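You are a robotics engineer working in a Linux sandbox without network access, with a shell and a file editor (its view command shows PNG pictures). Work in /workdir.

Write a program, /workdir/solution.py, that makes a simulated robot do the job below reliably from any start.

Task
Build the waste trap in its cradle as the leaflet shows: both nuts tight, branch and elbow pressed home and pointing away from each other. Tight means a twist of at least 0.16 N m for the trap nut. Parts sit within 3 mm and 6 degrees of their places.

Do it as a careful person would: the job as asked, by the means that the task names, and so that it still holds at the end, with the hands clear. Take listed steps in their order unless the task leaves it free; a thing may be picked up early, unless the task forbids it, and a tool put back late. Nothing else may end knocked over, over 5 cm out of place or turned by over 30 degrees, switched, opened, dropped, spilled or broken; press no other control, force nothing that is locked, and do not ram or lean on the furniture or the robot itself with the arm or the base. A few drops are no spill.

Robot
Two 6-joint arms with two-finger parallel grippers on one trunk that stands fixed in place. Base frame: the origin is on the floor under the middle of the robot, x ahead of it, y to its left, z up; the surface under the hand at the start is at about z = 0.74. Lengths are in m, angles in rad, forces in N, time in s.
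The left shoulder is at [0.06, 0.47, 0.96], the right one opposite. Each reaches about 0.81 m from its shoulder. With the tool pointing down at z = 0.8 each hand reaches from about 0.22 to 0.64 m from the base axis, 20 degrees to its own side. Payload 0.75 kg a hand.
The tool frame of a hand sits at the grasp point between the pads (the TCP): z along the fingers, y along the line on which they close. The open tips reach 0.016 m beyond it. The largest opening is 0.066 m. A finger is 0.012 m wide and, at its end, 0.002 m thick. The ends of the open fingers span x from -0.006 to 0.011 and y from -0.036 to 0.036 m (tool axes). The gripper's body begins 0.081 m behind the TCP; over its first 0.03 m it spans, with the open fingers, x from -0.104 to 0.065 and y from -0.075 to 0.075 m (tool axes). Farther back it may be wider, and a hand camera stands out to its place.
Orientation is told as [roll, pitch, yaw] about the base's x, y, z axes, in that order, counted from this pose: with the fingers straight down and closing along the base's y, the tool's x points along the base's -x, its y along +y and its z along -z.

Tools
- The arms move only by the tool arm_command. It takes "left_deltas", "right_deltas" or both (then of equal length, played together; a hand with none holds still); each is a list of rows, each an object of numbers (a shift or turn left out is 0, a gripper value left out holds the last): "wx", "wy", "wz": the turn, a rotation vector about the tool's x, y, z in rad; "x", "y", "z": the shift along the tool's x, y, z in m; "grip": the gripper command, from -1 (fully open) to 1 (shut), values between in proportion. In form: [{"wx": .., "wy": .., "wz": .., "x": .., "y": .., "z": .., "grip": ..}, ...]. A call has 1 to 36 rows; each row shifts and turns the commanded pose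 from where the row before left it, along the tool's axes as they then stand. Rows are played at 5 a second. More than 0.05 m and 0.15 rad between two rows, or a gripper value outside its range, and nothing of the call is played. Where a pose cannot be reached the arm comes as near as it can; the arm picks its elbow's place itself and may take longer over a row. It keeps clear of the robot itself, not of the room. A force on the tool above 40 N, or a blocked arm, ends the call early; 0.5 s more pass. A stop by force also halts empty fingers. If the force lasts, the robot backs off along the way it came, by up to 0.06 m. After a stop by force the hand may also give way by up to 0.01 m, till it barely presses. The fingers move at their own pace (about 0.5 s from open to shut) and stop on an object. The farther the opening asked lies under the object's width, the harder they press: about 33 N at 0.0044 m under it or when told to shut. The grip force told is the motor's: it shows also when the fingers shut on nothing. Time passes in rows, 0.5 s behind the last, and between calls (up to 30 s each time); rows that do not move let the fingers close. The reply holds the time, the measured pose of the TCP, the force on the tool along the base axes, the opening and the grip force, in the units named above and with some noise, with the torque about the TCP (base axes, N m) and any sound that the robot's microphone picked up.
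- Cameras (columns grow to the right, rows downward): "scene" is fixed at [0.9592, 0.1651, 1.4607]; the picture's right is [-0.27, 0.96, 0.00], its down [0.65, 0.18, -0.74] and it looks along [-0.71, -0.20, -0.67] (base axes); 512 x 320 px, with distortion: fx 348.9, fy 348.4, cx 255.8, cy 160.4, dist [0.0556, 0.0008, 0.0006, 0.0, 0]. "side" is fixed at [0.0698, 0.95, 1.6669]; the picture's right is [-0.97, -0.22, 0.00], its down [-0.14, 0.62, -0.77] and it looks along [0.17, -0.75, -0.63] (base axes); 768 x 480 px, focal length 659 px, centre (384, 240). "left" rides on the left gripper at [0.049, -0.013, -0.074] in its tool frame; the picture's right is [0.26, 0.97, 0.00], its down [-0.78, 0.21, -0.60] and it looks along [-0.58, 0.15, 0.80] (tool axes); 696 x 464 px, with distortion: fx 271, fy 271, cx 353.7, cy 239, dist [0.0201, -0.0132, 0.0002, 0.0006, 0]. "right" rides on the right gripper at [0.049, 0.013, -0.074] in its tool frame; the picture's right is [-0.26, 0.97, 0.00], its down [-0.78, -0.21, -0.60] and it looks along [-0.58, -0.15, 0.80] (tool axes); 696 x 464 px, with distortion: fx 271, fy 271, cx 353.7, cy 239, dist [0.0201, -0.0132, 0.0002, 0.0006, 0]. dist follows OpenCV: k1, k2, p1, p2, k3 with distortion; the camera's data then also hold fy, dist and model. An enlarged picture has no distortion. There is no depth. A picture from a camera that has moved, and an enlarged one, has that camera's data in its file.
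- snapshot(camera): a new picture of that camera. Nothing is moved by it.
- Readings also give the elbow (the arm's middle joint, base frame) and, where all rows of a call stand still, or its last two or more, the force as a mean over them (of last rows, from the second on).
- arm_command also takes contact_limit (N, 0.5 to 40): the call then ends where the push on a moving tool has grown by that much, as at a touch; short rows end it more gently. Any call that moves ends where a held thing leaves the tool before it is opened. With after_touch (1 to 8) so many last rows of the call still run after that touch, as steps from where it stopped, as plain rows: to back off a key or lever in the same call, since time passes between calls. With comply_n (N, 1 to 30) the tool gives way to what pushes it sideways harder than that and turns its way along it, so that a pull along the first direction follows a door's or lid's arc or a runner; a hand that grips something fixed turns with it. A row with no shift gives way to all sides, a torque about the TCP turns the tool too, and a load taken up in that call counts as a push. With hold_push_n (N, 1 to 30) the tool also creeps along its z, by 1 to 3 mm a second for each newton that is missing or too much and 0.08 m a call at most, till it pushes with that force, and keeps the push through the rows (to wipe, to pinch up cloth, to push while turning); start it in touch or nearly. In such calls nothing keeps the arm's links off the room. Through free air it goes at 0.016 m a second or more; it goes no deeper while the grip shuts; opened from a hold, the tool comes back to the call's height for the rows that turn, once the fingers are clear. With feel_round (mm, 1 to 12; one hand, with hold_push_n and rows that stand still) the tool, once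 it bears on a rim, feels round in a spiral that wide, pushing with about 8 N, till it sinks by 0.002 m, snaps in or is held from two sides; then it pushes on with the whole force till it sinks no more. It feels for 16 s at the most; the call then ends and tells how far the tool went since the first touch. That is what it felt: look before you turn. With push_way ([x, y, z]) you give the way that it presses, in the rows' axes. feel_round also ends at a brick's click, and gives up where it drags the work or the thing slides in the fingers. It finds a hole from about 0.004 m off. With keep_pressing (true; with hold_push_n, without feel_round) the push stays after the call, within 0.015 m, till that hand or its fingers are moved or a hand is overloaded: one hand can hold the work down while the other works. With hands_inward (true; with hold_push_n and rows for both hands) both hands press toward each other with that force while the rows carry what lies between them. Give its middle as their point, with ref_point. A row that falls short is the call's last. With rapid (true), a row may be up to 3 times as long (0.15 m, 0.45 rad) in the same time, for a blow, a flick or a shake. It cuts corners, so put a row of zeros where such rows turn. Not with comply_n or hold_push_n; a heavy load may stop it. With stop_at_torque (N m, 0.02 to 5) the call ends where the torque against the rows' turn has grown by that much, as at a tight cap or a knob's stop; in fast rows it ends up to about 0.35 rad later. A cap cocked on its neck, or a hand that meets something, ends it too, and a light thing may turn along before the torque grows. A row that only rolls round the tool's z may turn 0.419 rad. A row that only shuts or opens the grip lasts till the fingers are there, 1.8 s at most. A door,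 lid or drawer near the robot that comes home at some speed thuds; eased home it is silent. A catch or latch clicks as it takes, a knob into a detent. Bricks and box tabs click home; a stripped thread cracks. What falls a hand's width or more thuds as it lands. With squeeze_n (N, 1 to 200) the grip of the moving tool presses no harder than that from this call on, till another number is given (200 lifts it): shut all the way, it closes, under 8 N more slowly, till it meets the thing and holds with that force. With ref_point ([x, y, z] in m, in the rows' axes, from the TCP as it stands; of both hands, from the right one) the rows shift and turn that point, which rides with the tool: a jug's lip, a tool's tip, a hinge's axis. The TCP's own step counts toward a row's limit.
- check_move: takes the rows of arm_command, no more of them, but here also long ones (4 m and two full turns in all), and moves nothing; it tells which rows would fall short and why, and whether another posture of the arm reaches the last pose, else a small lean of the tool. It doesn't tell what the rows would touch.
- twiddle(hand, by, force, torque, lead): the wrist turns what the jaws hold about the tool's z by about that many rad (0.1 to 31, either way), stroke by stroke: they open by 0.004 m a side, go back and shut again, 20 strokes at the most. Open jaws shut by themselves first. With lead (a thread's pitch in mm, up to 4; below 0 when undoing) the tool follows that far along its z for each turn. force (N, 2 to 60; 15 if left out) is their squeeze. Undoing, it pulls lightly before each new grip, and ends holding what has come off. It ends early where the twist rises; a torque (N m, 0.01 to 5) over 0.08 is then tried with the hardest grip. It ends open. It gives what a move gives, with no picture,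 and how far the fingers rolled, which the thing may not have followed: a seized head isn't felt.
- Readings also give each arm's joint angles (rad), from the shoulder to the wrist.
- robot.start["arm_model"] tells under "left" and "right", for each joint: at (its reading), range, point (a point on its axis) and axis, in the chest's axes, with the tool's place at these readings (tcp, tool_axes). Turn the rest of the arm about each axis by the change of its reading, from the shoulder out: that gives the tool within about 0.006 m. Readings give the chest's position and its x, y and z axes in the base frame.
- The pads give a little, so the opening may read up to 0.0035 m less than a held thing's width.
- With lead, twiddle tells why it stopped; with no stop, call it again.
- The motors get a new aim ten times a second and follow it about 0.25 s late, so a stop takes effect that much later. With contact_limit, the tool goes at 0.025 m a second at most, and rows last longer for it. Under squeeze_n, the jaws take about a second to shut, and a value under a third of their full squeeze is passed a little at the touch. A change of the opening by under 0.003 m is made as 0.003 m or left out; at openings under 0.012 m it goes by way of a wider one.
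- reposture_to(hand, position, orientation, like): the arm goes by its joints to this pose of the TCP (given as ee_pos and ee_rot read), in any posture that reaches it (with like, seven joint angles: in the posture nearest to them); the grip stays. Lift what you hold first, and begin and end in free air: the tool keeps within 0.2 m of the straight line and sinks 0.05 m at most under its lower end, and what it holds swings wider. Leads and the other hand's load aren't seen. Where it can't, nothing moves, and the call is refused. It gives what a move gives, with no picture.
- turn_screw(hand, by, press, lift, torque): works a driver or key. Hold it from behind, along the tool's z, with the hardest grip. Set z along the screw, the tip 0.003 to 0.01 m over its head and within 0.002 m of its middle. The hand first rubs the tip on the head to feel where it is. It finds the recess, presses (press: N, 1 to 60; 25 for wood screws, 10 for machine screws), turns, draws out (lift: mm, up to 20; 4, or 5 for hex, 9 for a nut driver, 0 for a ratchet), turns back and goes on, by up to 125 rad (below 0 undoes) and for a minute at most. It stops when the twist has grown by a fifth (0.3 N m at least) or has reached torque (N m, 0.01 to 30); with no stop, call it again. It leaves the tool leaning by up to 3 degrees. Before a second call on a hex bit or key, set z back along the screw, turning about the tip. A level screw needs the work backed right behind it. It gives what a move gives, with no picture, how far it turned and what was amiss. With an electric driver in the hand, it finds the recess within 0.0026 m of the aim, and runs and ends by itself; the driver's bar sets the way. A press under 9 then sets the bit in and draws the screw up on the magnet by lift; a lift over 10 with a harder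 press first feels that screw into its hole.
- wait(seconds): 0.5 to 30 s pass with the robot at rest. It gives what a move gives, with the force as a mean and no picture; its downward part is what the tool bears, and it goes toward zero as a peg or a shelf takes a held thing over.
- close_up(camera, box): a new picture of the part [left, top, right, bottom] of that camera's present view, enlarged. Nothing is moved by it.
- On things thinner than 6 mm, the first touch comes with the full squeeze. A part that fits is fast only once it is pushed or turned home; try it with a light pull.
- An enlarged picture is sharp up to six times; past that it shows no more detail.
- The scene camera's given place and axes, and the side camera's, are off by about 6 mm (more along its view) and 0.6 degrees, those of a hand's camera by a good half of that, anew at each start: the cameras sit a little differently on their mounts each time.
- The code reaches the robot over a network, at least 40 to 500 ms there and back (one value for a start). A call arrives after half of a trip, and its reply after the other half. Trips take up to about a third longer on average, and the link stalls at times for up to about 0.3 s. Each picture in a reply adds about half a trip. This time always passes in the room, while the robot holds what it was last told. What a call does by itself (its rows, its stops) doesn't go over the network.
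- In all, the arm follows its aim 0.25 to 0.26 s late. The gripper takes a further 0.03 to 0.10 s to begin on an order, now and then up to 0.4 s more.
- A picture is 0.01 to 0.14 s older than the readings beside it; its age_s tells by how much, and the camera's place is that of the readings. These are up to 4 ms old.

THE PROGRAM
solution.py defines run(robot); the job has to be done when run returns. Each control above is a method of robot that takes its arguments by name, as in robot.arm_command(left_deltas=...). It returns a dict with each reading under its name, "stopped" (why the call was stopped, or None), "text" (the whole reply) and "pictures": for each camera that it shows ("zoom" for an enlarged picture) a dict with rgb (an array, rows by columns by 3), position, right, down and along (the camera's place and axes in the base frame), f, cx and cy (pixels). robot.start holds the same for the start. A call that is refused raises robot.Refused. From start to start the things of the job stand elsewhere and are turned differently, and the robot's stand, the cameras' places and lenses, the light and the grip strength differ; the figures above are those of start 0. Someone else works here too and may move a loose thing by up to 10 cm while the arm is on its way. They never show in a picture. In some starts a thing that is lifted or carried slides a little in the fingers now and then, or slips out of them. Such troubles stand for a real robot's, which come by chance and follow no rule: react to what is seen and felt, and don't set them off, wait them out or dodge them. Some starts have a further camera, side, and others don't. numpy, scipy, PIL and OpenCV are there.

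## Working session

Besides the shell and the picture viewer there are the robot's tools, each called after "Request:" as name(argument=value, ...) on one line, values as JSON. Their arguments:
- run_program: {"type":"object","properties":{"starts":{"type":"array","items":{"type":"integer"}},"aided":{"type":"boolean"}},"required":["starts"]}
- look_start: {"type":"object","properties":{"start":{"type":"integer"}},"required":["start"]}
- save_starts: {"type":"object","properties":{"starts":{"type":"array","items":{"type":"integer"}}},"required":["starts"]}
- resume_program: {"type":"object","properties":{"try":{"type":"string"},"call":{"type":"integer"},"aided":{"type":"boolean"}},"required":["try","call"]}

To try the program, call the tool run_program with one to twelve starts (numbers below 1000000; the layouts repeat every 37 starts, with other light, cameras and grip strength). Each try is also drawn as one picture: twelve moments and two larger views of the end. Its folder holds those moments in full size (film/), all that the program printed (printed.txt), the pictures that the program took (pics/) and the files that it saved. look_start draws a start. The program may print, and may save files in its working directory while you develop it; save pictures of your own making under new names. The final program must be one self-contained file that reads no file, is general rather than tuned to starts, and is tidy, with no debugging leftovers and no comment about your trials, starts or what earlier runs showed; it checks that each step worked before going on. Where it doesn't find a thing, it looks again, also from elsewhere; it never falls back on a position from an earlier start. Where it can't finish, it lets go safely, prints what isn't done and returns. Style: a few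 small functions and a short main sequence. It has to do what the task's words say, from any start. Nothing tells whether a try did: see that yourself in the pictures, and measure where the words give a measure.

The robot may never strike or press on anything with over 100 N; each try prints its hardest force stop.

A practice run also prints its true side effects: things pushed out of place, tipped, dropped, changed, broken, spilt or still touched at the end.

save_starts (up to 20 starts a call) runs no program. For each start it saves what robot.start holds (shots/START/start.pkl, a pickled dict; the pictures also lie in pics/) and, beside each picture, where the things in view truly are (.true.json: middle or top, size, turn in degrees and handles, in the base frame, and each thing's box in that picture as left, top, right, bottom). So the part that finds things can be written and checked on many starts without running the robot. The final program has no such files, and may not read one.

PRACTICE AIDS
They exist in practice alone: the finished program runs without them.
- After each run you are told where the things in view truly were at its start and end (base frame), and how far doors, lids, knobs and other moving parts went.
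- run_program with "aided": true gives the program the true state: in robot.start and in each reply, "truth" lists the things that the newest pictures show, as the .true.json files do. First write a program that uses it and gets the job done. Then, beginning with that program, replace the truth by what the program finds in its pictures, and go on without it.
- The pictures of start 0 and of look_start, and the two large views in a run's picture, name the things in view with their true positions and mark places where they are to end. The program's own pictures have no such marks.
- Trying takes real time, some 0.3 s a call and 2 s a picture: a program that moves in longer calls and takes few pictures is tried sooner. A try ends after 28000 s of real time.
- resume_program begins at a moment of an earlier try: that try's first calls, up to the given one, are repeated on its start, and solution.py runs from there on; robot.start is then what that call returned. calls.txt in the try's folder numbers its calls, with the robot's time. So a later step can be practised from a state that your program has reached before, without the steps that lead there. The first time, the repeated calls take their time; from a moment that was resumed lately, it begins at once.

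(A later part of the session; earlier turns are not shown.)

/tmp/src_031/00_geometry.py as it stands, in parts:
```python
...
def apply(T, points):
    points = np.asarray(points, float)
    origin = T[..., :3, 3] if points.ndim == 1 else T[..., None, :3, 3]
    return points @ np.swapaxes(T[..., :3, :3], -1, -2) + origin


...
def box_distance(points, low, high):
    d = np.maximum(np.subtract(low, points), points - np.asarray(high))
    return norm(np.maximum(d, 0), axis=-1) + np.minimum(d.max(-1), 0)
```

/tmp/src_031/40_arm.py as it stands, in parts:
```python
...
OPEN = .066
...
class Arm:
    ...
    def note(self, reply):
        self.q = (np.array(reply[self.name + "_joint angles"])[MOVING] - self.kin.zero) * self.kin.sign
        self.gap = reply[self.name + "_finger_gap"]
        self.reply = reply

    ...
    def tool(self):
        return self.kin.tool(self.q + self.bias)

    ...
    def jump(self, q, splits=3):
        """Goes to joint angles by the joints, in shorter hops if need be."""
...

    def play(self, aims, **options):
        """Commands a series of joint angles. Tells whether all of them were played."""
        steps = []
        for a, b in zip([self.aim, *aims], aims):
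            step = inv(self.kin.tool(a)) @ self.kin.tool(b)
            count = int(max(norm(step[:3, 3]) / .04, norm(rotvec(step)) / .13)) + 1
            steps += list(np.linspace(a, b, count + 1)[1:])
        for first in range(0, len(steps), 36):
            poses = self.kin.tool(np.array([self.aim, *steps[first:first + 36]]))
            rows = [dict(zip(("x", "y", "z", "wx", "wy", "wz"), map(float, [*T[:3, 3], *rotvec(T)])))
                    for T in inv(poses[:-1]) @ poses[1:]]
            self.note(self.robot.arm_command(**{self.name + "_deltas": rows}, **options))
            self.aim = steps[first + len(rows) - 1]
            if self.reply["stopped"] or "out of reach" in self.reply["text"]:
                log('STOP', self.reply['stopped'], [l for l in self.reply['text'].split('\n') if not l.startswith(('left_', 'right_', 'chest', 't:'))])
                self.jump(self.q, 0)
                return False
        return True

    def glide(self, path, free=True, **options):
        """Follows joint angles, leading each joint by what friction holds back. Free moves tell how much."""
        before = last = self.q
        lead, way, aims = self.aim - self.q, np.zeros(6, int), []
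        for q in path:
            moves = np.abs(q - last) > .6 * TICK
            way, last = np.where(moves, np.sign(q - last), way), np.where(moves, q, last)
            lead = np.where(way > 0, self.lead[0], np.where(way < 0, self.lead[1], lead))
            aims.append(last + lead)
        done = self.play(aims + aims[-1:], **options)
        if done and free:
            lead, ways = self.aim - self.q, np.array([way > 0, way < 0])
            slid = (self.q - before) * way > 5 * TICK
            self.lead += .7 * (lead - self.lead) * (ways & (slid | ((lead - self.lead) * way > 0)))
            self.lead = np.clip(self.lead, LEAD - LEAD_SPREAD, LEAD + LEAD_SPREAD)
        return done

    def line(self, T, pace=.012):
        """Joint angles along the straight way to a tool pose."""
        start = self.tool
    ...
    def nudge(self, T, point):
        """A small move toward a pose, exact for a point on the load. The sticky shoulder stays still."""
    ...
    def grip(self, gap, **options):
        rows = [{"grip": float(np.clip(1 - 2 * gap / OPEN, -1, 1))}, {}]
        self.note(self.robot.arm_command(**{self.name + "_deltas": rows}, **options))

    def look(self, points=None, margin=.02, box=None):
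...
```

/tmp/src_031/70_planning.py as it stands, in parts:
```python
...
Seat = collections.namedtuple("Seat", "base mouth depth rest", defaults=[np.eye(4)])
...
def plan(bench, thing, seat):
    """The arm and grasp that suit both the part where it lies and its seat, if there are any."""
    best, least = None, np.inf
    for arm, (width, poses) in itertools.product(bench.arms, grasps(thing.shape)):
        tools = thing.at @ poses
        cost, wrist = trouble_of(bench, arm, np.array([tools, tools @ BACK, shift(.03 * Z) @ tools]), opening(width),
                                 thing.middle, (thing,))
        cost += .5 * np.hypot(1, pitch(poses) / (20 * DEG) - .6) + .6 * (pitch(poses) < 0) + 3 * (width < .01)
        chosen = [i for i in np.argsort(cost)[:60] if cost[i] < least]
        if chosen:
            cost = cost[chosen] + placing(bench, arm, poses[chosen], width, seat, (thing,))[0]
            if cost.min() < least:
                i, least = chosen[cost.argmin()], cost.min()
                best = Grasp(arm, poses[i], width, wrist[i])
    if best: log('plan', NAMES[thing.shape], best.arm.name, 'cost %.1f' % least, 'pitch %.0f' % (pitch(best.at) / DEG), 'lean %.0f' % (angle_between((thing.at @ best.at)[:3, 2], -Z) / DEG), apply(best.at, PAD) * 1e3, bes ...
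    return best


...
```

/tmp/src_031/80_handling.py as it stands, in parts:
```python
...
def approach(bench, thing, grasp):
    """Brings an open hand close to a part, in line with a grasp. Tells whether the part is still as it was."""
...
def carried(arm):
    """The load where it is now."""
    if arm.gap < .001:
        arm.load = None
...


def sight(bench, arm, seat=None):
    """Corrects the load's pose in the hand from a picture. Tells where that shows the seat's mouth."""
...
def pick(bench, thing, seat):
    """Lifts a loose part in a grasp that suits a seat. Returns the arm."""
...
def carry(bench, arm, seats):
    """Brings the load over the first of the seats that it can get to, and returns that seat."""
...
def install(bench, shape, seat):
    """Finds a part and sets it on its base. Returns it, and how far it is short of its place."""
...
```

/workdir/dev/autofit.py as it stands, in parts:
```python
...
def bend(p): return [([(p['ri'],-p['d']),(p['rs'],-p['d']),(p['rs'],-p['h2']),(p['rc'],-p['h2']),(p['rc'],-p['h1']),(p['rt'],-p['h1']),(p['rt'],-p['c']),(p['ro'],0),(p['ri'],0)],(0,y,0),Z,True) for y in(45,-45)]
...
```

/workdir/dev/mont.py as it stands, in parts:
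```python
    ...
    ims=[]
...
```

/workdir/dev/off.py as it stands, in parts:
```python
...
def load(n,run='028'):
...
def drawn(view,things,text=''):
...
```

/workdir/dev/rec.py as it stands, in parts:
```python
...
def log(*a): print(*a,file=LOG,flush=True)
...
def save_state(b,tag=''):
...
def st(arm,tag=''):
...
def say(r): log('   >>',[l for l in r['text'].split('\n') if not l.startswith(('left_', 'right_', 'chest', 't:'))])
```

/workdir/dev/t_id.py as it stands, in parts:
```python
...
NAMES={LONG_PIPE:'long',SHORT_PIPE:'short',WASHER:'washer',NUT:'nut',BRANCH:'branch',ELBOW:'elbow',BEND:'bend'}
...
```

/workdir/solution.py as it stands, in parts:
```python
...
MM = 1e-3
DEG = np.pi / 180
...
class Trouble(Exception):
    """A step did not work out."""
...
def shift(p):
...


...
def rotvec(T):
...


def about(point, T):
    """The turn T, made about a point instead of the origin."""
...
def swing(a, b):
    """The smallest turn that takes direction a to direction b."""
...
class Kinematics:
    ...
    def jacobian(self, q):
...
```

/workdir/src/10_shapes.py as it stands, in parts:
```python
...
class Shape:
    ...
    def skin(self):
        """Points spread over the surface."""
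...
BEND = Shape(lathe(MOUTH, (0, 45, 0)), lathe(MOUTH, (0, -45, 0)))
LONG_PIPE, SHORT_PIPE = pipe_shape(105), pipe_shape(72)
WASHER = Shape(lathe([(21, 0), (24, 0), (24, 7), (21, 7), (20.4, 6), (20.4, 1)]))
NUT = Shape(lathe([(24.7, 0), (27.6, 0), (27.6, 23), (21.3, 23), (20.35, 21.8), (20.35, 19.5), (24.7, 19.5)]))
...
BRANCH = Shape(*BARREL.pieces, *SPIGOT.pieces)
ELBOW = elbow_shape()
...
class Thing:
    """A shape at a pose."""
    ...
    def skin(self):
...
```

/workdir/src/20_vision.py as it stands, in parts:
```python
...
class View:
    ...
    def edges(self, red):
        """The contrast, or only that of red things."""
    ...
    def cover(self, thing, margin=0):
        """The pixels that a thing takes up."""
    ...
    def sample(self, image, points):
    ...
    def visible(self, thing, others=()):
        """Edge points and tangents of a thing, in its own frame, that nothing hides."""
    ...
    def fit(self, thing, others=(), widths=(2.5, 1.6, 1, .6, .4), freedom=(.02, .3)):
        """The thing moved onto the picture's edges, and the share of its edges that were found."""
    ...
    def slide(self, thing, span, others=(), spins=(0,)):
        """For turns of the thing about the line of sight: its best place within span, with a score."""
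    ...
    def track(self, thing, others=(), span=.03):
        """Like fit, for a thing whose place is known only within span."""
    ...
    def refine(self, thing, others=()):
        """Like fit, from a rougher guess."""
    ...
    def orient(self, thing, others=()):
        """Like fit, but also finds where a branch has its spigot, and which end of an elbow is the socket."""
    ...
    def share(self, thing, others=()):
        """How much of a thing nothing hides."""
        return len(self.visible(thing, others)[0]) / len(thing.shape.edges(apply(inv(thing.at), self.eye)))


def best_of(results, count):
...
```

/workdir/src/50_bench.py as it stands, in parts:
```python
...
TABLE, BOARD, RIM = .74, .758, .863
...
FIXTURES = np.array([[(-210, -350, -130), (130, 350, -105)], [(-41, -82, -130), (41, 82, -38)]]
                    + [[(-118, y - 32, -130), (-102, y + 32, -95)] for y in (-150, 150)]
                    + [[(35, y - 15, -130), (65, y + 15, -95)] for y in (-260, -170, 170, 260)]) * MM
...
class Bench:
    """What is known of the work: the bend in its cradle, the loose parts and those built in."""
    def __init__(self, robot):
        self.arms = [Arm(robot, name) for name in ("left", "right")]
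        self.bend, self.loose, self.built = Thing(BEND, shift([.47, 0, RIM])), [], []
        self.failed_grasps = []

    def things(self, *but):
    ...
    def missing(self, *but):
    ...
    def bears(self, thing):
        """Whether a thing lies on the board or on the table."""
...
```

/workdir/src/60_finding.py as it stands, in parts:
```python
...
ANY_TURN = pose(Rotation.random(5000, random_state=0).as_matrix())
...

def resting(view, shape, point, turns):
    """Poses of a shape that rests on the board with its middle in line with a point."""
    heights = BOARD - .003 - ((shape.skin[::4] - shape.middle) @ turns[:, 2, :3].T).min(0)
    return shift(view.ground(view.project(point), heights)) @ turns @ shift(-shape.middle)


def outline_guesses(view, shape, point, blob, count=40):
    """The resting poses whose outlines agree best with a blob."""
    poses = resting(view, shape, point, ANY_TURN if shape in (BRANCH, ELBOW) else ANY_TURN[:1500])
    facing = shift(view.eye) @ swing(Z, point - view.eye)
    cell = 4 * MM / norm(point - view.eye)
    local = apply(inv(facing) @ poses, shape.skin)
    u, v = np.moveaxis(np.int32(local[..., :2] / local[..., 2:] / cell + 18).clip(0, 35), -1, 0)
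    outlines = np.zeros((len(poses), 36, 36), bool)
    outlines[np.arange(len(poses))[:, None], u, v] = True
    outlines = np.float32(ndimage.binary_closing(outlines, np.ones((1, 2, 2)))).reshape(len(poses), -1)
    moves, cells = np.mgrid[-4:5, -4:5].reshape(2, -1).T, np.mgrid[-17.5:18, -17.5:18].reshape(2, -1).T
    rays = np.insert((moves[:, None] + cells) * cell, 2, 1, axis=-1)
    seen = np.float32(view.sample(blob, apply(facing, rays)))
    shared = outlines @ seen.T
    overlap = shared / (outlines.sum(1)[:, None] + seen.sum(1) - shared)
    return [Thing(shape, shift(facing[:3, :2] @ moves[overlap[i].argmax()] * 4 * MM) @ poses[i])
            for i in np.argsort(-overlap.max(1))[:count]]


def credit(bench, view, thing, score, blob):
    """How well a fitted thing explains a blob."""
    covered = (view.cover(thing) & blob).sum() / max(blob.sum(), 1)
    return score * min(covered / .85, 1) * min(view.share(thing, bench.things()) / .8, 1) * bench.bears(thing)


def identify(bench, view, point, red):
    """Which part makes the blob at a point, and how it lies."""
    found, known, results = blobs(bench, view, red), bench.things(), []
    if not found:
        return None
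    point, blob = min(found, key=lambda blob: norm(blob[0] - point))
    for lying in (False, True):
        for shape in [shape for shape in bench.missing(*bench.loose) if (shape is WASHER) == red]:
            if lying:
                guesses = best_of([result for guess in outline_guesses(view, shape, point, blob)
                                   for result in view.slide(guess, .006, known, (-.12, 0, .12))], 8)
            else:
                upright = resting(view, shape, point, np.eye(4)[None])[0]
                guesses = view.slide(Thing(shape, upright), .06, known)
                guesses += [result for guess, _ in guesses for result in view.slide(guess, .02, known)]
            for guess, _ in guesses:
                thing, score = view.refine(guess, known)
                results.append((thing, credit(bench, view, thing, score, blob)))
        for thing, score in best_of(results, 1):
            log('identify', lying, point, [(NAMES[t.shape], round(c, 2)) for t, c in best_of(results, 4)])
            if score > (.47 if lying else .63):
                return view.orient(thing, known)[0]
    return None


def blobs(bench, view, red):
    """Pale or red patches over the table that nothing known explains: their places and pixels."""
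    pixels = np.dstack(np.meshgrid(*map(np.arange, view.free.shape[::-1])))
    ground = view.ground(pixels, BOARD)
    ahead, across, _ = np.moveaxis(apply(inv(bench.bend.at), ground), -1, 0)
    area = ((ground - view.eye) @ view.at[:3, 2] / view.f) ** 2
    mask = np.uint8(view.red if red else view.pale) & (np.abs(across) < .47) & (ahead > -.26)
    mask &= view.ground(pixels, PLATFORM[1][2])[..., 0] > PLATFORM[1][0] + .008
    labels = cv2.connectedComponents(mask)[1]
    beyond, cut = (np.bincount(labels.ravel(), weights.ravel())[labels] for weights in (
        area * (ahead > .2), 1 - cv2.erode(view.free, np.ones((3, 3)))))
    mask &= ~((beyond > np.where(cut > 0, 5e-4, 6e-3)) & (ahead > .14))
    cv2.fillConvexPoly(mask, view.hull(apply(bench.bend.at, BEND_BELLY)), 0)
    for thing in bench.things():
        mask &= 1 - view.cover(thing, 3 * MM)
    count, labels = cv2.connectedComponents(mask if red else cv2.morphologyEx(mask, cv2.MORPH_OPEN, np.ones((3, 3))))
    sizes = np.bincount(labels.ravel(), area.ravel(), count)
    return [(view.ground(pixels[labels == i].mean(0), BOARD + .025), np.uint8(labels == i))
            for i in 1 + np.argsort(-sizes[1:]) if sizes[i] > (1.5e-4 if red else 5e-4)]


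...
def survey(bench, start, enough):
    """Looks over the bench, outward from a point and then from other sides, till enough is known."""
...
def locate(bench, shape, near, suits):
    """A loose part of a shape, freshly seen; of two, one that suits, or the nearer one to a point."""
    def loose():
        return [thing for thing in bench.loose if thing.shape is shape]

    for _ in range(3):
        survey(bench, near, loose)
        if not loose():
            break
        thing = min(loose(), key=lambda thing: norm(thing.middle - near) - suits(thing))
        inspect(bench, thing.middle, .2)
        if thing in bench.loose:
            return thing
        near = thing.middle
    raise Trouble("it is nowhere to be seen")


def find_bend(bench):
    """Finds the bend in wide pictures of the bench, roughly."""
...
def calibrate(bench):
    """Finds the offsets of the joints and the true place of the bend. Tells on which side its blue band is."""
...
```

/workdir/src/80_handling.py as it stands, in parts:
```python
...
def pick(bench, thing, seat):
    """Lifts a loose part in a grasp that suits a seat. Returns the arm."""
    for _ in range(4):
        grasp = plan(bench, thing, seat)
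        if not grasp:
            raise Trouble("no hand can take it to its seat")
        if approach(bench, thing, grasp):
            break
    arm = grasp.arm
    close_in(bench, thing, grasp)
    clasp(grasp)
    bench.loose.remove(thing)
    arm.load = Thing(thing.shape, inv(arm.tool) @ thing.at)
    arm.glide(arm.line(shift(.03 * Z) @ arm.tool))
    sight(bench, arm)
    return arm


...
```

View /tmp/m.png

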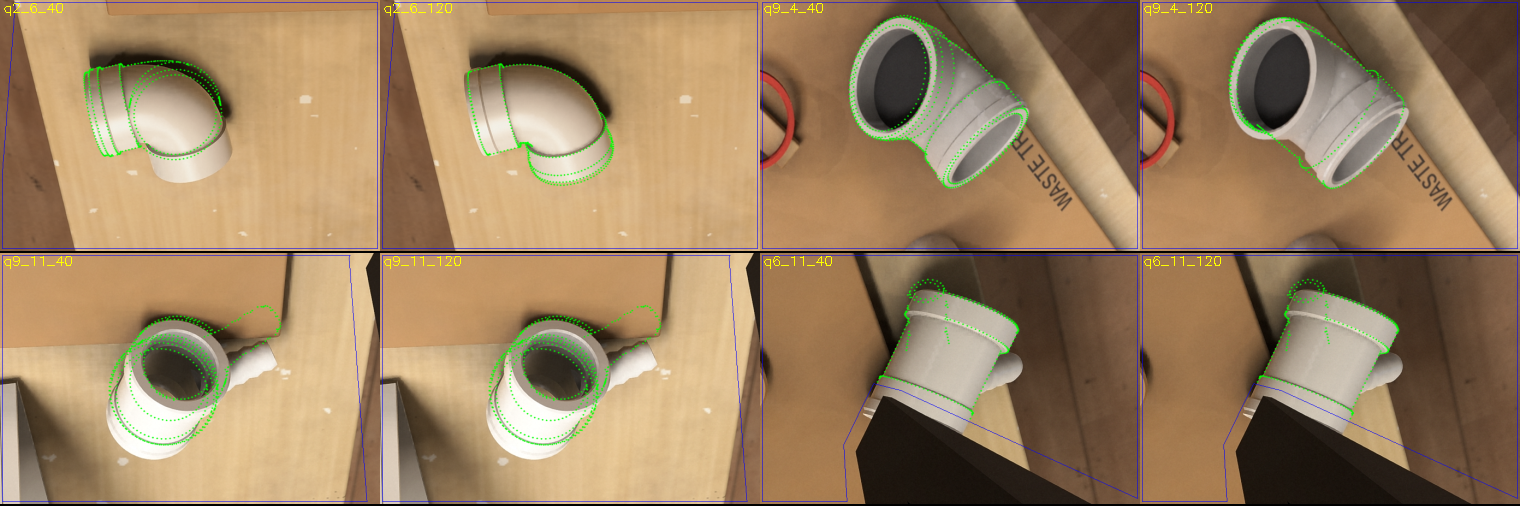

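```bash
cd /workdir && python3 - <<'E'
p='src/60_finding.py'; s=open(p).read()
s=s.replace('''def resting(view, shape, point, turns):
    """Poses of a shape that rests on the board with its middle in line with a point."""
    heights = BOARD - .003 - ((shape.skin[::4] - shape.middle) @ turns[:, 2, :3].T).min(0)
''','''def resting(view, shape, point, floor, turns):
    """Poses of a shape that rests at a height with its middle in line with a point."""
    heights = floor - ((shape.skin[::4] - shape.middle) @ turns[:, 2, :3].T).min(0)
''')
s=s.replace('def outline_guesses(view, shape, point, blob, count=40):','def outline_guesses(view, shape, point, floor, blob):')
s=s.replace('poses = resting(view, shape, point, ANY_TURN if','poses = resting(view, shape, point, floor, ANY_TURN if')
s=s.replace('np.argsort(-overlap.max(1))[:count]]','np.argsort(-overlap.max(1))[:60]]')
a=s.index('def credit('); b=s.index('def blobs(')
s=s[:a]+'''def identify(bench, view, point, red):
    """Which part makes the blob at a point, and how it lies."""
    def rated(thing, score):
        covered = (view.cover(thing) & blob).sum() / max(blob.sum(), 1)
        return thing, score * min(covered / .85, 1) * min(view.share(thing, known) / .8, 1) * bench.bears(thing)

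    found, known = blobs(bench, view, red), bench.things()
    if not found:
        return None
    point, blob = min(found, key=lambda blob: norm(blob[0] - point))
    floor = np.interp(box_distance(apply(inv(bench.bend.at), point)[:2], *FIXTURES[0, :, :2]), (-.03, .02), (BOARD, TABLE))
    for lying in (False, True):
        results = []
        for shape in [shape for shape in bench.missing(*bench.loose) if (shape is WASHER) == red]:
            if lying:
                guesses = best_of([result for guess in outline_guesses(view, shape, point, floor, blob)
                                   for result in view.slide(guess, .006, known, (-.12, 0, .12))], 10)
            else:
                guesses = view.slide(Thing(shape, resting(view, shape, point, floor, np.eye(4)[None])[0]), .06, known)
                guesses += [result for guess, _ in guesses for result in view.slide(guess, .02, known)]
            results += [rated(*view.refine(guess, known)) for guess, _ in guesses]
        results += [rated(*view.orient(view.track(thing, known)[0], known)) for thing, _ in best_of(results, 1 + 3 * lying)]
        for thing, score in best_of(results, 1):
            log('identify', lying, point, [(NAMES[t.shape], round(c, 2)) for t, c in best_of(results, 4)])
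            if score > (.55 if lying else .63):
                return thing
    return None


'''+s[b:]
open(p,'w').write(s)
E
cd dev; (OMP_NUM_THREADS=1 python3 t_id.py a 1 2 3 4 5 > /tmp/a.txt 2>&1 &  OMP_NUM_THREADS=1 python3 t_id.py b 6 7 8 9 10 > /tmp/b.txt 2>&1; wait); cat /tmp/a.txt /tmp/b.txt | grep -E 'True|None|Error' | tr -s ' ' | sed "s/[(',)]//g" | cut -c1-130
```

```text
1 4 trap nut nut [-0.98 4.51 5.11] True nut 0.67 nut 0.66 nut 0.65 12s
1 5 outlet elbow elbow [2.11 1.05 2.55] True elbow 0.79 elbow 0.79 elbow 0.79 12s
1 8 short pipe None 0s
1 9 appliance branch branch [-2.48 2.5 2.92] True branch 0.76 branch 0.76 branch 0.76 15s
2 6 outlet elbow elbow [ -8.08 -18.65 -5.68] True elbow 0.86 elbow 0.86 elbow 0.86 11s
2 10 trap nut nut [-0.14 -3.97 7.08] True nut 0.8 nut 0.8 nut 0.79 13s
2 11 appliance branch branch [-0.73 -6.81 4.25] True branch 0.7 branch 0.7 branch 0.7 14s
3 4 trap nut None True nut 0.37 nut 0.37 long 0.35 13s
3 7 outlet elbow None 0s
3 11 appliance branch branch [ 3.98 -3.48 3.46] True branch 0.75 branch 0.75 branch 0.75 13s
4 8 appliance branch branch [-1.88 3.69 1.48] True branch 0.72 branch 0.72 branch 0.72 13s
4 9 outlet elbow elbow [ 4.96 0.96 -5.45] True elbow 0.64 elbow 0.64 elbow 0.64 11s
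5 3 long pipe None 0s
5 7 outlet elbow elbow [-23.29 -14.46 -3.75] True elbow 0.67 elbow 0.67 elbow 0.67 13s
5 11 appliance branch branch [-4.6 -5.71 2.88] True branch 0.72 branch 0.72 branch 0.72 13s
6 3 trap nut nut [-2.2 1.78 1.79] True nut 0.67 nut 0.66 nut 0.65 13s
6 5 short pipe None True short 0.47 short 0.47 short 0.46 8s
6 6 outlet elbow elbow [1.33 3.07 0.67] True elbow 0.81 elbow 0.81 elbow 0.81 12s
6 11 appliance branch None True branch 0.5 branch 0.5 branch 0.5 14s
7 6 outlet elbow elbow [-0.11 0.46 -0.73] True elbow 0.72 elbow 0.72 elbow 0.72 11s
7 11 appliance branch branch [ 0.11 -0.39 1.89] True branch 0.67 branch 0.67 branch 0.67 12s
8 4 trap nut nut [-0.61 -1.67 6.05] True nut 0.68 nut 0.67 nut 0.62 10s
8 5 outlet elbow elbow [-0.2 -3.88 1.51] True elbow 0.77 elbow 0.77 elbow 0.77 14s
8 11 appliance branch branch [ 0.92 -1.77 4.89] True branch 0.68 branch 0.68 branch 0.68 12s
9 4 outlet elbow elbow [ 0.98 -2.17 0.87] True elbow 0.69 elbow 0.69 elbow 0.69 14s
9 7 long pipe None True nut 0.24 nut 0.17 nut 0.17 13s
9 9 trap nut None 0s
9 11 appliance branch None True elbow 0.42 elbow 0.42 elbow 0.42 14s
10 5 trap nut nut [-1.11 1.58 5.29] True nut 0.57 nut 0.56 nut 0.55 11s
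10 6 outlet elbow elbow [-2.9 3.02 0.36] True elbow 0.71 elbow 0.71 elbow 0.71 14s
10 8 long pipe nut [ 70.52 -91.44 -44.61] True nut 0.61 nut 0.61 nut 0.61 8s
10 9 trap nut None 0s
10 11 appliance branch branch [-7.36 0.79 4.34] True branch 0.72 branch 0.72 branch 0.72 15s
```

```bash
cd /workdir/dev && cat > t_v.py <<'E'
from off import *
import off
off.NAMES={LONG_PIPE:'long',SHORT_PIPE:'short',WASHER:'washer',NUT:'nut',BRANCH:'branch',ELBOW:'elbow',BEND:'bend'}
d=load(10); b=Bench.__new__(Bench); b.bend=Thing(BEND,d['bend']); b.loose=[]; b.built=[]; known=b.things()
v=d['views'][8]; view=v['view']; t=[t for t in d['truth'] if t['name']==v['kind']][0]
th=identify(b,view,np.array(t['centre']),False); print(view.share(th,known),view.fit(th,known)[1],th.at,apply(inv(b.bend.at),th.middle))
cv2.imwrite('/tmp/m.png',drawn(view,[th]))
E
python3 t_v.py
```

```text
0.5284552845528455 0.9186226142559913 [[ 0.63  0.11 -0.77  0.67]
 [ 0.24 -0.97  0.06  0.13]
 [-0.74 -0.22 -0.64  0.77]
 [ 0.    0.    0.    1.  ]] [ 0.16  0.08 -0.1 ]
```

View /tmp/m.png

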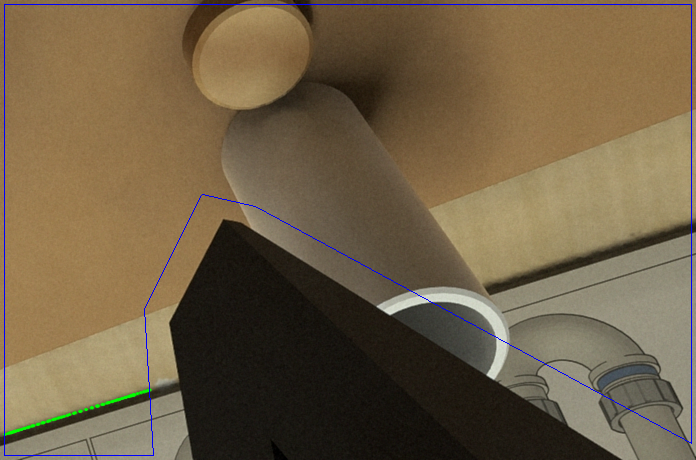

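```bash
cd /workdir && python3 - <<'E'
p='src/20_vision.py'; s=open(p).read()
s=s.replace('''        return len(self.visible(thing, others)[0]) / len(thing.shape.edges(apply(inv(thing.at), self.eye)))
''','''        edges = len(self.visible(thing, others)[0]) / len(thing.shape.edges(apply(inv(thing.at), self.eye)))
        return min(edges, self.sample(self.free, thing.skin).mean())
''')
open(p,'w').write(s)

p='src/40_arm.py'; s=open(p).read()
a=s.index('    def play('); b=s.index('    def glide(')
s=s[:a]+'''    def play(self, aims, **options):
        """Commands a series of joint angles. Tells whether all of them were played."""
        steps = []
        for a, b in zip([self.aim, *aims], aims):
            tools = self.kin.tool(np.linspace(a, b, 9))
            count = max(norm(np.diff(tools[:, :3, 3], axis=0), axis=1).max() / .04,
                        norm(rotvec(inv(tools[:-1]) @ tools[1:]), axis=1).max() / .13)
            steps += list(np.linspace(a, b, int(8 * count) + 2)[1:])
        for first in range(0, len(steps), 36):
            poses = self.kin.tool(np.array([self.aim, *steps[first:first + 36]]))
            rows = [dict(zip(("x", "y", "z", "wx", "wy", "wz"), map(float, [*T[:3, 3], *rotvec(T)])))
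                    for T in inv(poses[:-1]) @ poses[1:]]
            self.command(rows, **options)
            self.aim = steps[first + len(rows) - 1]
            if self.reply["stopped"] or "out of reach" in self.reply["text"]:
                log('STOP', self.reply['stopped'], [l for l in self.reply['text'].split('\\n') if not l.startswith(('left_', 'right_', 'chest', 't:'))])
                self.relax()
                return False
        return True

    def command(self, rows, **options):
        try:
            self.note(self.robot.arm_command(**{self.name + "_deltas": rows}, **options))
        except self.robot.Refused as refusal:
            raise Trouble(f"the {self.name} arm refuses: {refusal}")

    def relax(self):
        """Aims at where the arm is, which ends any push."""
        reply = self.reply
        self.jump(self.q, 0)
        self.reply = reply

    def push(self, force, rows=12, **options):
        """Pushes straight down with a force."""
        self.command([{}] * rows, hold_push_n=force, push_way=(-self.tool[2, :3]).tolist(), **options)

'''+s[b:]
s=s.replace('''        rows = [{"grip": float(np.clip(1 - 2 * gap / OPEN, -1, 1))}, {}]
        self.note(self.robot.arm_command(**{self.name + "_deltas": rows}, **options))
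''','''        self.command([{"grip": float(np.clip(1 - 2 * gap / OPEN, -1, 1))}, {}], **options)
''')
open(p,'w').write(s)

p='src/70_planning.py'; s=open(p).read()
s=s.replace('''        chosen = [i for i in np.argsort(cost)[:60]''','''        for failed in bench.failed_grasps:
            cost += 2 * (norm(rotvec(tools @ inv(failed)), axis=1) < 25 * DEG)
        chosen = [i for i in np.argsort(cost)[:60]''')
open(p,'w').write(s)

p='src/80_handling.py'; s=open(p).read()
s=s.replace('''    for _ in range(4):
        grasp = plan(bench, thing, seat)
        if not grasp:
            raise Trouble("no hand can take it to its seat")
        if approach(bench, thing, grasp):
            break
    arm = grasp.arm
    close_in''','''    for _ in range(5):
        grasp = plan(bench, thing, seat)
        if not grasp:
            raise Trouble("no hand can take it to its seat")
        if approach(bench, thing, grasp):
            break
    else:
        raise Trouble("it looks different from each side")
    arm = grasp.arm
    bench.failed_grasps.append(thing.at @ grasp.at)
    close_in''')
open(p,'w').write(s)
E
sed -i 's/failed_grasps/tried_grasps/g; s/for failed in/for tried in/; s/inv(failed)/inv(tried)/' src/*.py
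cat > dev/x16.py <<'E'
def state(bench,arm,seat):
    mouth, load = sight(bench, arm, seat), carried(arm)
    lip = (load.at @ inv(seat.rest))[:3, 3]
    return lip, lip-mouth, shift(mouth - lip) @ about(lip, swing(load.at[:3, 2], Z)) @ arm.tool
def aim_for(arm,T,point):
    change, J = T @ inv(arm.tool), arm.kin.jacobian(arm.q + arm.bias)
    J[:3] += np.cross(J[3:].T, point - arm.tool[:3, 3]).T
    weights = np.array([1, 1, .6, .04, .04, .04])
    miss = np.r_[apply(change, point) - point, rotvec(change)]
    return np.linalg.lstsq(weights[:, None] * J * [1, 0, 1, 1, 1, 1], weights * miss)[0]
def trial(bench,arm,seat,off,method):
    lip,d,over=state(bench,arm,seat)
    arm.glide(arm.line(shift([0,0,max(0,.008-d[2])])@arm.tool,.004),free=False); lip,d,over=state(bench,arm,seat)
    arm.glide(arm.line(shift([*off,.005])@over,.004))
    for k in range(5):
        lip,d,over=state(bench,arm,seat)
        if norm(d[:2]-off)<.0008 and d[2]<.006: break
        arm.nudge(shift([*off,.002])@over,lip)
    else: lip,d,over=state(bench,arm,seat)
    d0=d; t0=arm.reply['t']; w0=time.time(); L0=arm.load.at.copy()
    if method=='feel':
        arm.push(4,5,feel_round=3); st(arm,'feel'); say(arm.reply); arm.relax()
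    else:
        aims=[]
        for a,r,z in zip(np.arange(25)*np.pi/3,np.interp(np.arange(25),[0,3,12,18,24],[0,2,4,4,0]),np.interp(np.arange(25),[0,4,24],[0,-5,-7])):
            aims.append(arm.aim+aim_for(arm,shift([r*MM*np.cos(a),r*MM*np.sin(a),z*MM])@over,lip))
        for a in aims: a[1]=arm.q[1]+arm.lead[:,1].mean()
        arm.play(aims+aims[-1:]); st(arm,'spiral')
    t1=arm.reply['t']; w1=time.time()
    lip,d,over=state(bench,arm,seat)
    log('TRIAL',NAMES[arm.load.shape],method,d0*1e3,'->',d*1e3,'slid',(arm.load.at-L0)[:3,3]*1e3,'%.0fs %.0fs'%(t1-t0,w1-w0))
def trials(bench,shape,seat):
    thing = locate(bench, shape, apply(seat.base.at, seat.mouth), lambda part: bool(plan(bench, part, seat)))
    arm = pick(bench, thing, seat); carry(bench, arm, [seat])
    for off in np.array([[0,0],[2,0],[0,2],[-2,0],[0,-2],[2.2,2.2]])*MM:
        for m in ('feel','spiral'): trial(bench,arm,seat,off,m)
    return arm
@guard
def run(robot):
    bench=Bench(robot); find_bend(bench); side=calibrate(bench)
    survey(bench,bench.bend.middle,lambda:not bench.missing()); log('FOUND',[(NAMES[t.shape],(t.middle*1e3).round()) for t in bench.loose]); save_state(bench)
    pipe=install(bench, LONG_PIPE, Seat(bench.bend, np.array([0, .045 * side, 0]), .03))[0]; save_state(bench)
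    trials(bench,NUT,Seat(pipe, .105 * Z, .105 - .0475, shift(-.0195 * Z)))
E
sed -i 's/        survey(bench, near, loose)/        survey(bench, near, loose)/' src/60_finding.py
dev/build.sh dev/rec.py dev/x16.py && python3 -c "import ast;ast.parse(open('solution.py').read())"
```

```text
(no output)
```

Request:
run_program(starts=[9,10,5,6])

```text
start 9: the program ran to its end; ended at 228 s after 148 calls; force stops 0; side effects: none; picture: runs/034_start9/film.png
truly, at the start (base frame, m): long pipe middle [0.546, 0.224, 0.81], turned 142.0 degrees; sealing washer middle [0.34, 0.25, 0.771], turned -90.0 degrees; short pipe middle [0.33, 0.1, 0.794], turned 179.0 degrees; sealing washer middle [0.34, -0.05, 0.771], turned -90.0 degrees; trap nut middle [0.267, 0.267, 0.769], turned -16.0 degrees; appliance branch middle [0.602, 0.403, 0.768], turned -96.0 degrees; trap nut middle [0.494, -0.018, 0.769], turned 82.0 degrees; outlet elbow middle [0.269, 0.019, 0.782], turned -64.0 degrees; trap bend middle [0.45, 0.1, 0.811], turned -90.0 degrees; waste trap board middle [0.41, 0.1, 0.782], turned -90.0 degrees
truly, at the end (base frame, m): long pipe middle [0.451, 0.144, 0.885], turned 142.0 degrees; sealing washer middle [0.34, 0.25, 0.771], turned -90.0 degrees; short pipe middle [0.33, 0.1, 0.794], turned 179.0 degrees; sealing washer middle [0.34, -0.05, 0.771], turned -90.0 degrees; trap nut middle [0.267, 0.267, 0.769], turned -16.0 degrees; appliance branch middle [0.602, 0.403, 0.768], turned -96.0 degrees; trap nut middle [0.494, -0.018, 0.769], turned 82.0 degrees; outlet elbow middle [0.269, 0.019, 0.782], turned -64.0 degrees; trap bend middle [0.45, 0.099, 0.811], turned -90.0 degrees; waste trap board middle [0.41, 0.1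, 0.782], turned -90.0 degrees; leaflet middle [0.73, 0.107, 0.873], turned -84.0 degrees

start 10: the program ran to its end; ended at 671 s after 326 calls; force stops 0; side effects: trap bend tipped; trap nut0 is still touched; picture: runs/034_start10/film.png
truly, at the start (base frame, m): long pipe middle [0.589, 0.224, 0.81], turned -64.0 degrees; sealing washer middle [0.39, 0.2, 0.771], turned -90.0 degrees; short pipe middle [0.617, -0.243, 0.794], turned -145.0 degrees; sealing washer middle [0.39, -0.1, 0.771], turned -90.0 degrees; trap nut middle [0.308, 0.212, 0.769], turned -98.0 degrees; appliance branch middle [0.373, 0.414, 0.769], turned 14.0 degrees; trap nut middle [0.324, -0.281, 0.769], turned -41.0 degrees; outlet elbow middle [0.36, -0.218, 0.782], turned -21.0 degrees; trap bend middle [0.5, 0.05, 0.811], turned -90.0 degrees; waste trap board middle [0.46, 0.05, 0.782], turned -90.0 degrees
truly, at the end (base frame, m): long pipe middle [0.514, 0.112, 0.91], turned -99.0 degrees; sealing washer middle [0.39, 0.2, 0.771], turned -90.0 degrees; short pipe middle [0.617, -0.243, 0.794], turned -145.0 degrees; sealing washer middle [0.39, -0.1, 0.771], turned -90.0 degrees; trap nut middle [0.505, 0.106, 0.901], turned 107.0 degrees; appliance branch middle [0.373, 0.415, 0.769], turned 14.0 degrees; trap nut middle [0.324, -0.281, 0.769], turned -41.0 degrees; outlet elbow middle [0.36, -0.218, 0.782], turned -21.0 degrees; trap bend middle [0.464, 0.046, 0.882], turned -100.0 degrees; waste trap board middle [0.46, 0.05, 0.782], turned -90.0 degrees; leaflet middle [0.768, 0.128, 0.873], turned -93.0 degrees

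start 5: the program ran to its end; ended at 798 s after 421 calls; force stops 1, the hardest at 40 N; side effects: trap bend tipped; trap nut0 is still touched; picture: runs/034_start5/film.png
truly, at the start (base frame, m): long pipe middle [0.552, 0.021, 0.81], turned 103.0 degrees; sealing washer middle [0.34, 0.25, 0.771], turned -90.0 degrees; short pipe middle [0.367, -0.207, 0.794], turned -10.0 degrees; sealing washer middle [0.34, -0.05, 0.771], turned -90.0 degrees; trap nut middle [0.339, 0.322, 0.769], turned 69.0 degrees; appliance branch middle [0.545, 0.396, 0.777], turned 123.0 degrees; trap nut middle [0.282, -0.196, 0.769], turned 76.0 degrees; outlet elbow middle [0.518, -0.24, 0.782], turned 76.0 degrees; trap bend middle [0.45, 0.1, 0.811], turned -90.0 degrees; waste trap board middle [0.41, 0.1, 0.782], turned -90.0 degrees
truly, at the end (base frame, m): long pipe middle [0.503, 0.185, 0.962], turned 156.0 degrees; sealing washer middle [0.341, 0.249, 0.771], turned -90.0 degrees; short pipe middle [0.367, -0.208, 0.794], turned -10.0 degrees; sealing washer middle [0.34, -0.051, 0.771], turned -90.0 degrees; trap nut middle [0.495, 0.176, 0.956], turned -72.0 degrees; appliance branch middle [0.546, 0.395, 0.777], turned 123.0 degrees; trap nut middle [0.282, -0.196, 0.769], turned 76.0 degrees; outlet elbow middle [0.518, -0.241, 0.782], turned 75.0 degrees; trap bend middle [0.495, 0.109, 0.921], turned -38.0 degrees; waste trap board middle [0.411, 0.099, 0.782], turned -90.0 degrees; leaflet middle [0.743, 0.123, 0.873], turned -99.0 degrees

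start 6: the program ran to its end; ended at 669 s after 305 calls; force stops 0; side effects: trap bend tipped; trap nut1 is still touched; picture: runs/034_start6/film.png
truly, at the start (base frame, m): long pipe middle [0.299, 0.248, 0.81], turned -66.0 degrees; sealing washer middle [0.34, 0.05, 0.771], turned -90.0 degrees; short pipe middle [0.256, -0.301, 0.794], turned 8.0 degrees; sealing washer middle [0.34, -0.25, 0.771], turned -90.0 degrees; trap nut middle [0.369, 0.134, 0.769], turned -79.0 degrees; appliance branch middle [0.519, 0.273, 0.77], turned -152.0 degrees; trap nut middle [0.326, -0.147, 0.769], turned 128.0 degrees; outlet elbow middle [0.379, -0.477, 0.762], turned -137.0 degrees; trap bend middle [0.45, -0.1, 0.811], turned -90.0 degrees; waste trap board middle [0.41, -0.1, 0.782], turned -90.0 degrees
truly, at the end (base frame, m): long pipe middle [0.492, 0.0, 0.945], turned -62.0 degrees; sealing washer middle [0.34, 0.05, 0.771], turned -90.0 degrees; short pipe middle [0.256, -0.301, 0.794], turned 8.0 degrees; sealing washer middle [0.34, -0.25, 0.771], turned -90.0 degrees; trap nut middle [0.369, 0.134, 0.769], turned -79.0 degrees; appliance branch middle [0.519, 0.273, 0.77], turned -152.0 degrees; trap nut middle [0.501, 0.006, 0.936], turned 73.0 degrees; outlet elbow middle [0.379, -0.477, 0.762], turned -137.0 degrees; trap bend middle [0.545, -0.013, 0.877], turned -75.0 degrees; waste trap board middle [0.41, -0.1, 0.782], turned -90.0 degrees; leaflet middle [0.738, -0.081, 0.873], turned -85.0 degrees
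```

```bash
cd /workdir; for r in 9 10 5 6; do echo == $r; grep -E '^(TRIAL|feel|spiral|FOUND|TROUBLE|STOP|Traceback|Trouble|solution|== state|   >>|plan nut|carry)' runs/034_start$r/log.txt | sed 's/lead \[[^]]*\]//; s/array//g; s/"left joints allow[^"]*"//; s/"right joints allow[^"]*"//' | tr -s ' '| cut -c1-250 | head -24; done; tail -5 runs/034_start9/log.txt
```

```text
== 9
FOUND [('washer', ([342., -53., 772.])), ('short', ([330., 98., 798.])), ('nut', ([493., -22., 775.])), ('elbow', ([269., 16., 783.])), ('washer', ([343., 252., 772.])), ('nut', ([269., 268., 776.])), ('long', ([547., 222., 814.])), ('branch', ([605.
== state 81 
carry [0.] [1] lean 8 yaw -0
== state 144 
plan nut right cost 4.1 pitch 52 lean 52 [ 0. 0. 15.] 1
plan nut left cost 1.2 pitch 15 lean 15 [ 0. 0. 15.] 1
Traceback (most recent call last):
== 10
FOUND [('washer', ([390., 199., 771.])), ('nut', ([306., 211., 775.])), ('long', ([586., 225., 813.])), ('washer', ([390., -99., 770.])), ('elbow', ([ 359., -217., 783.])), ('nut', ([ 324., -280., 773.])), ('short', ([ 614., -244., 794.])), ('branch'
== state 84 
carry [0.8] [1] lean 8 yaw -30
== state 111 
plan nut left cost 1.2 pitch 15 lean 18 [ 0. 0. 15.] 1
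plan nut right cost 1.8 pitch 60 lean 56 [ 0. 0. 15.] -1
plan nut left cost 1.3 pitch 15 lean 15 [ 0. 0. 15.] 1
carry [0.16] [1] lean 15 yaw -90
feel t 213.1 tcp [502.84 90.9 887.63] F [3.5, -2.3, 1.4] M [-0.25, -0.14, 0.02] gap 0.054 32.9 stopped in row 5 (left hand): it sank and bears again, or is held from two sides; the commanded pose is now the measured one
 >> [, 'the left tool went since the first touch: [0.0019, 0.0005, -0.0535]', 'stopped in row 5 (left hand): it sank and bears again, or is held from two sides; the commanded pose is now the measured one']
TRIAL nut feel [-0.56 0.1 -0.55] -> [ -1.27 -0.07 -55.97] slid [ 0.1 -0.07 -0.2 ] 7s 31s
spiral t 249.9 tcp [503.28 109.55 944.08] F [14.6, -11.5, 3.2] M [0.28, 0.29, -0.05] gap 0.054 33.2 
TRIAL nut spiral [ 0.44 -2.25 1.51] -> [ 1.5 -4.24 -4.25] slid [0. 0.02 0.53] 9s 23s
feel t 287.2 tcp [505.68 91.86 935.21] F [1.2, -0.6, 0.1] M [-0.37, -0.02, -0.04] gap 0.0538 32.9 stopped in row 5 (left hand): it sank and bears again, or is held from two sides; the commanded pose is now the measured one
 >> [, 'the left tool went since the first touch: [-0.0009, 0.0014, -0.0097]', 'stopped in row 5 (left hand): it sank and bears again, or is held from two sides; the commanded pose is now the measured one']
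TRIAL nut feel [ 2.9 -7.58 -6.6 ] -> [ 3.09 -5.15 -3.4 ] slid [-1.5 -0.23 0.05] 9s 27s
spiral t 317.8 tcp [499.75 87.55 934.2 ] F [5.6, -4.2, -0.7] M [0.34, 0.14, 0.01] gap 0.0538 32.0 
TRIAL nut spiral [ 1.54 -0.23 -1.3 ] -> [ 2.77 -3.42 1.46] slid [-4.06 3.26 -0.87] 8s 21s
feel t 357.1 tcp [507.79 95.01 939.95] F [-6.8, 6.0, -3.3] M [-0.22, -0.36, -0.05] gap 0.0535 32.1 stopped in row 5 (left hand): it sank and bears again, or is held from two sides; the commanded pose is now the measured one
 >> [, 'the left tool went since the first touch: [0.0084, 0.0021, -0.0057]', 'stopped in row 5 (left hand): it sank and bears again, or is held from two sides; the commanded pose is now the measured one']
TRIAL nut feel [ 2.69 -2.41 -0.25] -> [ 7.17 7. -0.71] slid [-1.16 0.22 0.09] 11s 38s
spiral t 397.8 tcp [497.8 93.1 912.05] F [-4.0, 6.3, -7.1] M [-0.23, -0.44, -0.05] gap 0.0535 31.4 
TRIAL nut spiral [ 1.88 -1.56 -7.21] -> [ 2.05 -1.73 -26.61] slid [-0.46 0.19 -0.23] 8s 22s
feel t 451.5 tcp [499.13 93.34 875.55] F [-7.4, 7.9, -1.2] M [-0.24, -0.19, -0.11] gap 0.0538 32.3 stopped in row 5 (left hand): it sank and bears again, or is held from two sides; the commanded pose is now the measured one
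== 5
FOUND [('washer', ([337., 253., 772.])), ('nut', ([335., 324., 774.])), ('washer', ([337., -47., 772.])), ('elbow', ([ 521., -236., 782.])), ('short', ([ 369., -205., 795.])), ('nut', ([ 284., -196., 773.])), ('branch', ([540., 398., 779.])), ('long'
== state 166 
carry [0.] [1] lean 37 yaw -0
== state 224 
plan nut left cost 1.2 pitch 15 lean 15 [ 0. 0. 15.] 1
plan nut left cost 1.8 pitch 37 lean 37 [ 0. 0. 15.] 1
plan nut left cost 1.3 pitch 15 lean 15 [ 0. 0. 15.] 1
carry [0.15] [1] lean 15 yaw 135
feel t 379.0 tcp [448.08 145.9 884.1 ] F [10.1, -6.6, 5.8] M [-0.38, -0.41, 0.09] gap 0.0537 31.3 stopped in row 5 (left hand): the force on the tool passed its limit at 40 N (the readings are from after the stop); the commanded pose is now the measu
 >> [, 'the left tool went since the first touch: [0.0025, -0.0002, 0.0006]', 'stops so far: 1, the hardest at 40 N', 'stopped in row 5 (left hand): the force on the tool passed its limit at 40 N (the readings are from after the stop); the commanded 
TRIAL nut feel [0.21 0.67 1.71] -> [ 4.96 0.35 -56. ] slid [ 0.21 -0.23 -0.07] 19s 64s
spiral t 416.8 tcp [442.36 146.49 934.58] F [10.9, -7.4, 3.1] M [0.14, 0.35, -0.09] gap 0.0537 31.1 
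TRIAL nut spiral [2.22 2.15 2.51] -> [-3.47 -0.4 -9.31] slid [ 1.17 -0.11 2.99] 9s 24s
feel t 442.2 tcp [447.23 146.14 884.3 ] F [0.9, -0.3, 2.4] M [-0.11, -0.19, 0.05] gap 0.0537 31.2 stopped in row 5 (left hand): it sank and bears again, or is held from two sides; the commanded pose is now the measured one
 >> [, 'the left tool went since the first touch: [0.0012, 0.0017, -0.0075]', 'stops so far: 1, the hardest at 40 N', 'stopped in row 5 (left hand): it sank and bears again, or is held from two sides; the commanded pose is now the measured one']
TRIAL nut feel [ 2.69 -0.2 4.99] -> [ -0.01 -0.7 -57.79] slid [-0.23 0.04 0.16] 12s 34s
spiral t 475.7 tcp [442.2 146.88 932.18] F [9.2, -6.2, 1.6] M [0.29, 0.24, -0.04] gap 0.0537 31.3 
TRIAL nut spiral [1.56 0.5 0.01] -> [-2.72 -0.22 -5.28] slid [ 0.02 -0.05 -0.19] 9s 20s
feel t 515.4 tcp [444.4 147.26 883.33] F [-2.1, 0.1, 1.3] M [0.03, -0.18, 0.01] gap 0.0537 31.0 stopped in row 5 (left hand): it sank and bears again, or is held from two sides; the commanded pose is now the measured one
 >> [, 'the left tool went since the first touch: [0.001, -0.0015, -0.0406]', 'stops so far: 1, the hardest at 40 N', 'stopped in row 5 (left hand): it sank and bears again, or is held from two sides; the commanded pose is now the measured one']
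TRIAL nut feel [-2.3 -0.17 -4.45] -> [ 2.12 -0.49 -58.28] slid [ 0.3 -0.05 -0.14] 12s 33s
spiral t 554.7 tcp [444.3 149.26 935.27] F [11.6, -7.4, 1.0] M [0.13, 0.34, -0.09] gap 0.0537 31.1 
TRIAL nut spiral [ 4.63 3.26 12.37] -> [-3.73 -0.29 -6.76] slid [0.05 0.01 0.51] 9s 15s
feel t 601.8 tcp [445.67 146.83 883.45] F [-10.1, 8.9, 2.9] M [0.07, -0.35, 0.04] gap 0.0537 30.9 
== 6
FOUND [('washer', ([343., 53., 771.])), ('nut', ([371., 138., 775.])), ('nut', ([ 327., -144., 777.])), ('branch', ([519., 277., 771.])), ('long', ([301., 250., 813.])), ('washer', ([ 345., -246., 773.])), ('short', ([ 260., -298., 798.])), ('elbow',
== state 93 
carry [0.] [1] lean 53 yaw -0
== state 138 
plan nut right cost 1.4 pitch 37 lean 37 [ 0. 0. 15.] 1
plan nut right cost 0.8 pitch 15 lean 15 [ 0. 0. 15.] 1
plan nut right cost 1.4 pitch 15 lean 15 [ 0. 0. 15.] 1
carry [0.11] [1] lean 15 yaw -45
feel t 305.4 tcp [453.78 -50.19 886.68] F [-2.6, -3.1, 5.0] M [-0.04, -0.04, 0.0] gap 0.054 30.4 
 >> [, 'the right tool went since the first touch: [0.0006, 0.0, -0.0012]']
TRIAL nut feel [-0.1 -0.77 0.63] -> [ 0.18 1.32 -60.42] slid [0.63 0.2 0.53] 23s 100s
spiral t 322.0 tcp [450.84 -49.42 934.44] F [8.0, 8.8, 2.9] M [-0.33, 0.24, -0.03] gap 0.054 31.2 
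TRIAL nut spiral [-0.73 -0.24 2.51] -> [-0.83 0.34 -8.56] slid [-0.03 0. 0.2 ] 7s 16s
feel t 347.3 tcp [455.62 -48.57 941.61] F [2.7, 6.4, 15.8] M [-0.32, 0.45, -0.01] gap 0.054 30.7 
 >> [, 'the right tool went since the first touch: [0.0002, 0.0, -0.0018]']
TRIAL nut feel [ 1.37 -0.46 1.18] -> [ 3.81 2.61 -5.36] slid [1.84 0.18 4.08] 19s 74s
spiral t 368.8 tcp [450.57 -49.54 942.38] F [-0.7, -0.3, 3.8] M [-0.27, 0.21, 0.02] gap 0.054 31.0 
TRIAL nut spiral [ 1.54 -0.53 1.69] -> [0.47 1.74 1.19] slid [ 0.23 0.03 -0.16] 7s 22s
feel t 392.7 tcp [454.18 -46.22 941.77] F [5.4, 5.5, 16.1] M [-0.58, 0.14, -0.09] gap 0.0538 30.0 
 >> [, 'the right tool went since the first touch: [0.0013, 0.0008, -0.0009]']
TRIAL nut feel [-0.36 1.86 1.72] -> [1.42 3.51 0.39] slid [ 0.76 0.04 -0.68] 19s 64s
spiral t 410.3 tcp [450.87 -49.68 941.61] F [-3.4, -6.2, 1.3] M [0.32, -0.15, 0.03] gap 0.0538 30.4 
TRIAL nut spiral [0.22 1.81 1.87] -> [1.11 2.45 1.07] slid [ 0.18 -0.01 -0.21] 7s 18s
feel t 437.3 tcp [447.52 -53.09 882.63] F [-1.7, -1.6, 0.0] M [-0.01, 0.03, 0.1] gap 0.0538 30.1 stopped in row 5 (right hand): it sank and bears again, or is held from two sides; the commanded pose is now the measured one
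    arm = pick(bench, thing, seat); carry(bench, arm, [seat])
  File "solution.py", line 1223, in pick
    raise Trouble("no hand can take it to its seat")
<run_path>.Trouble: no hand can take it to its seat
```

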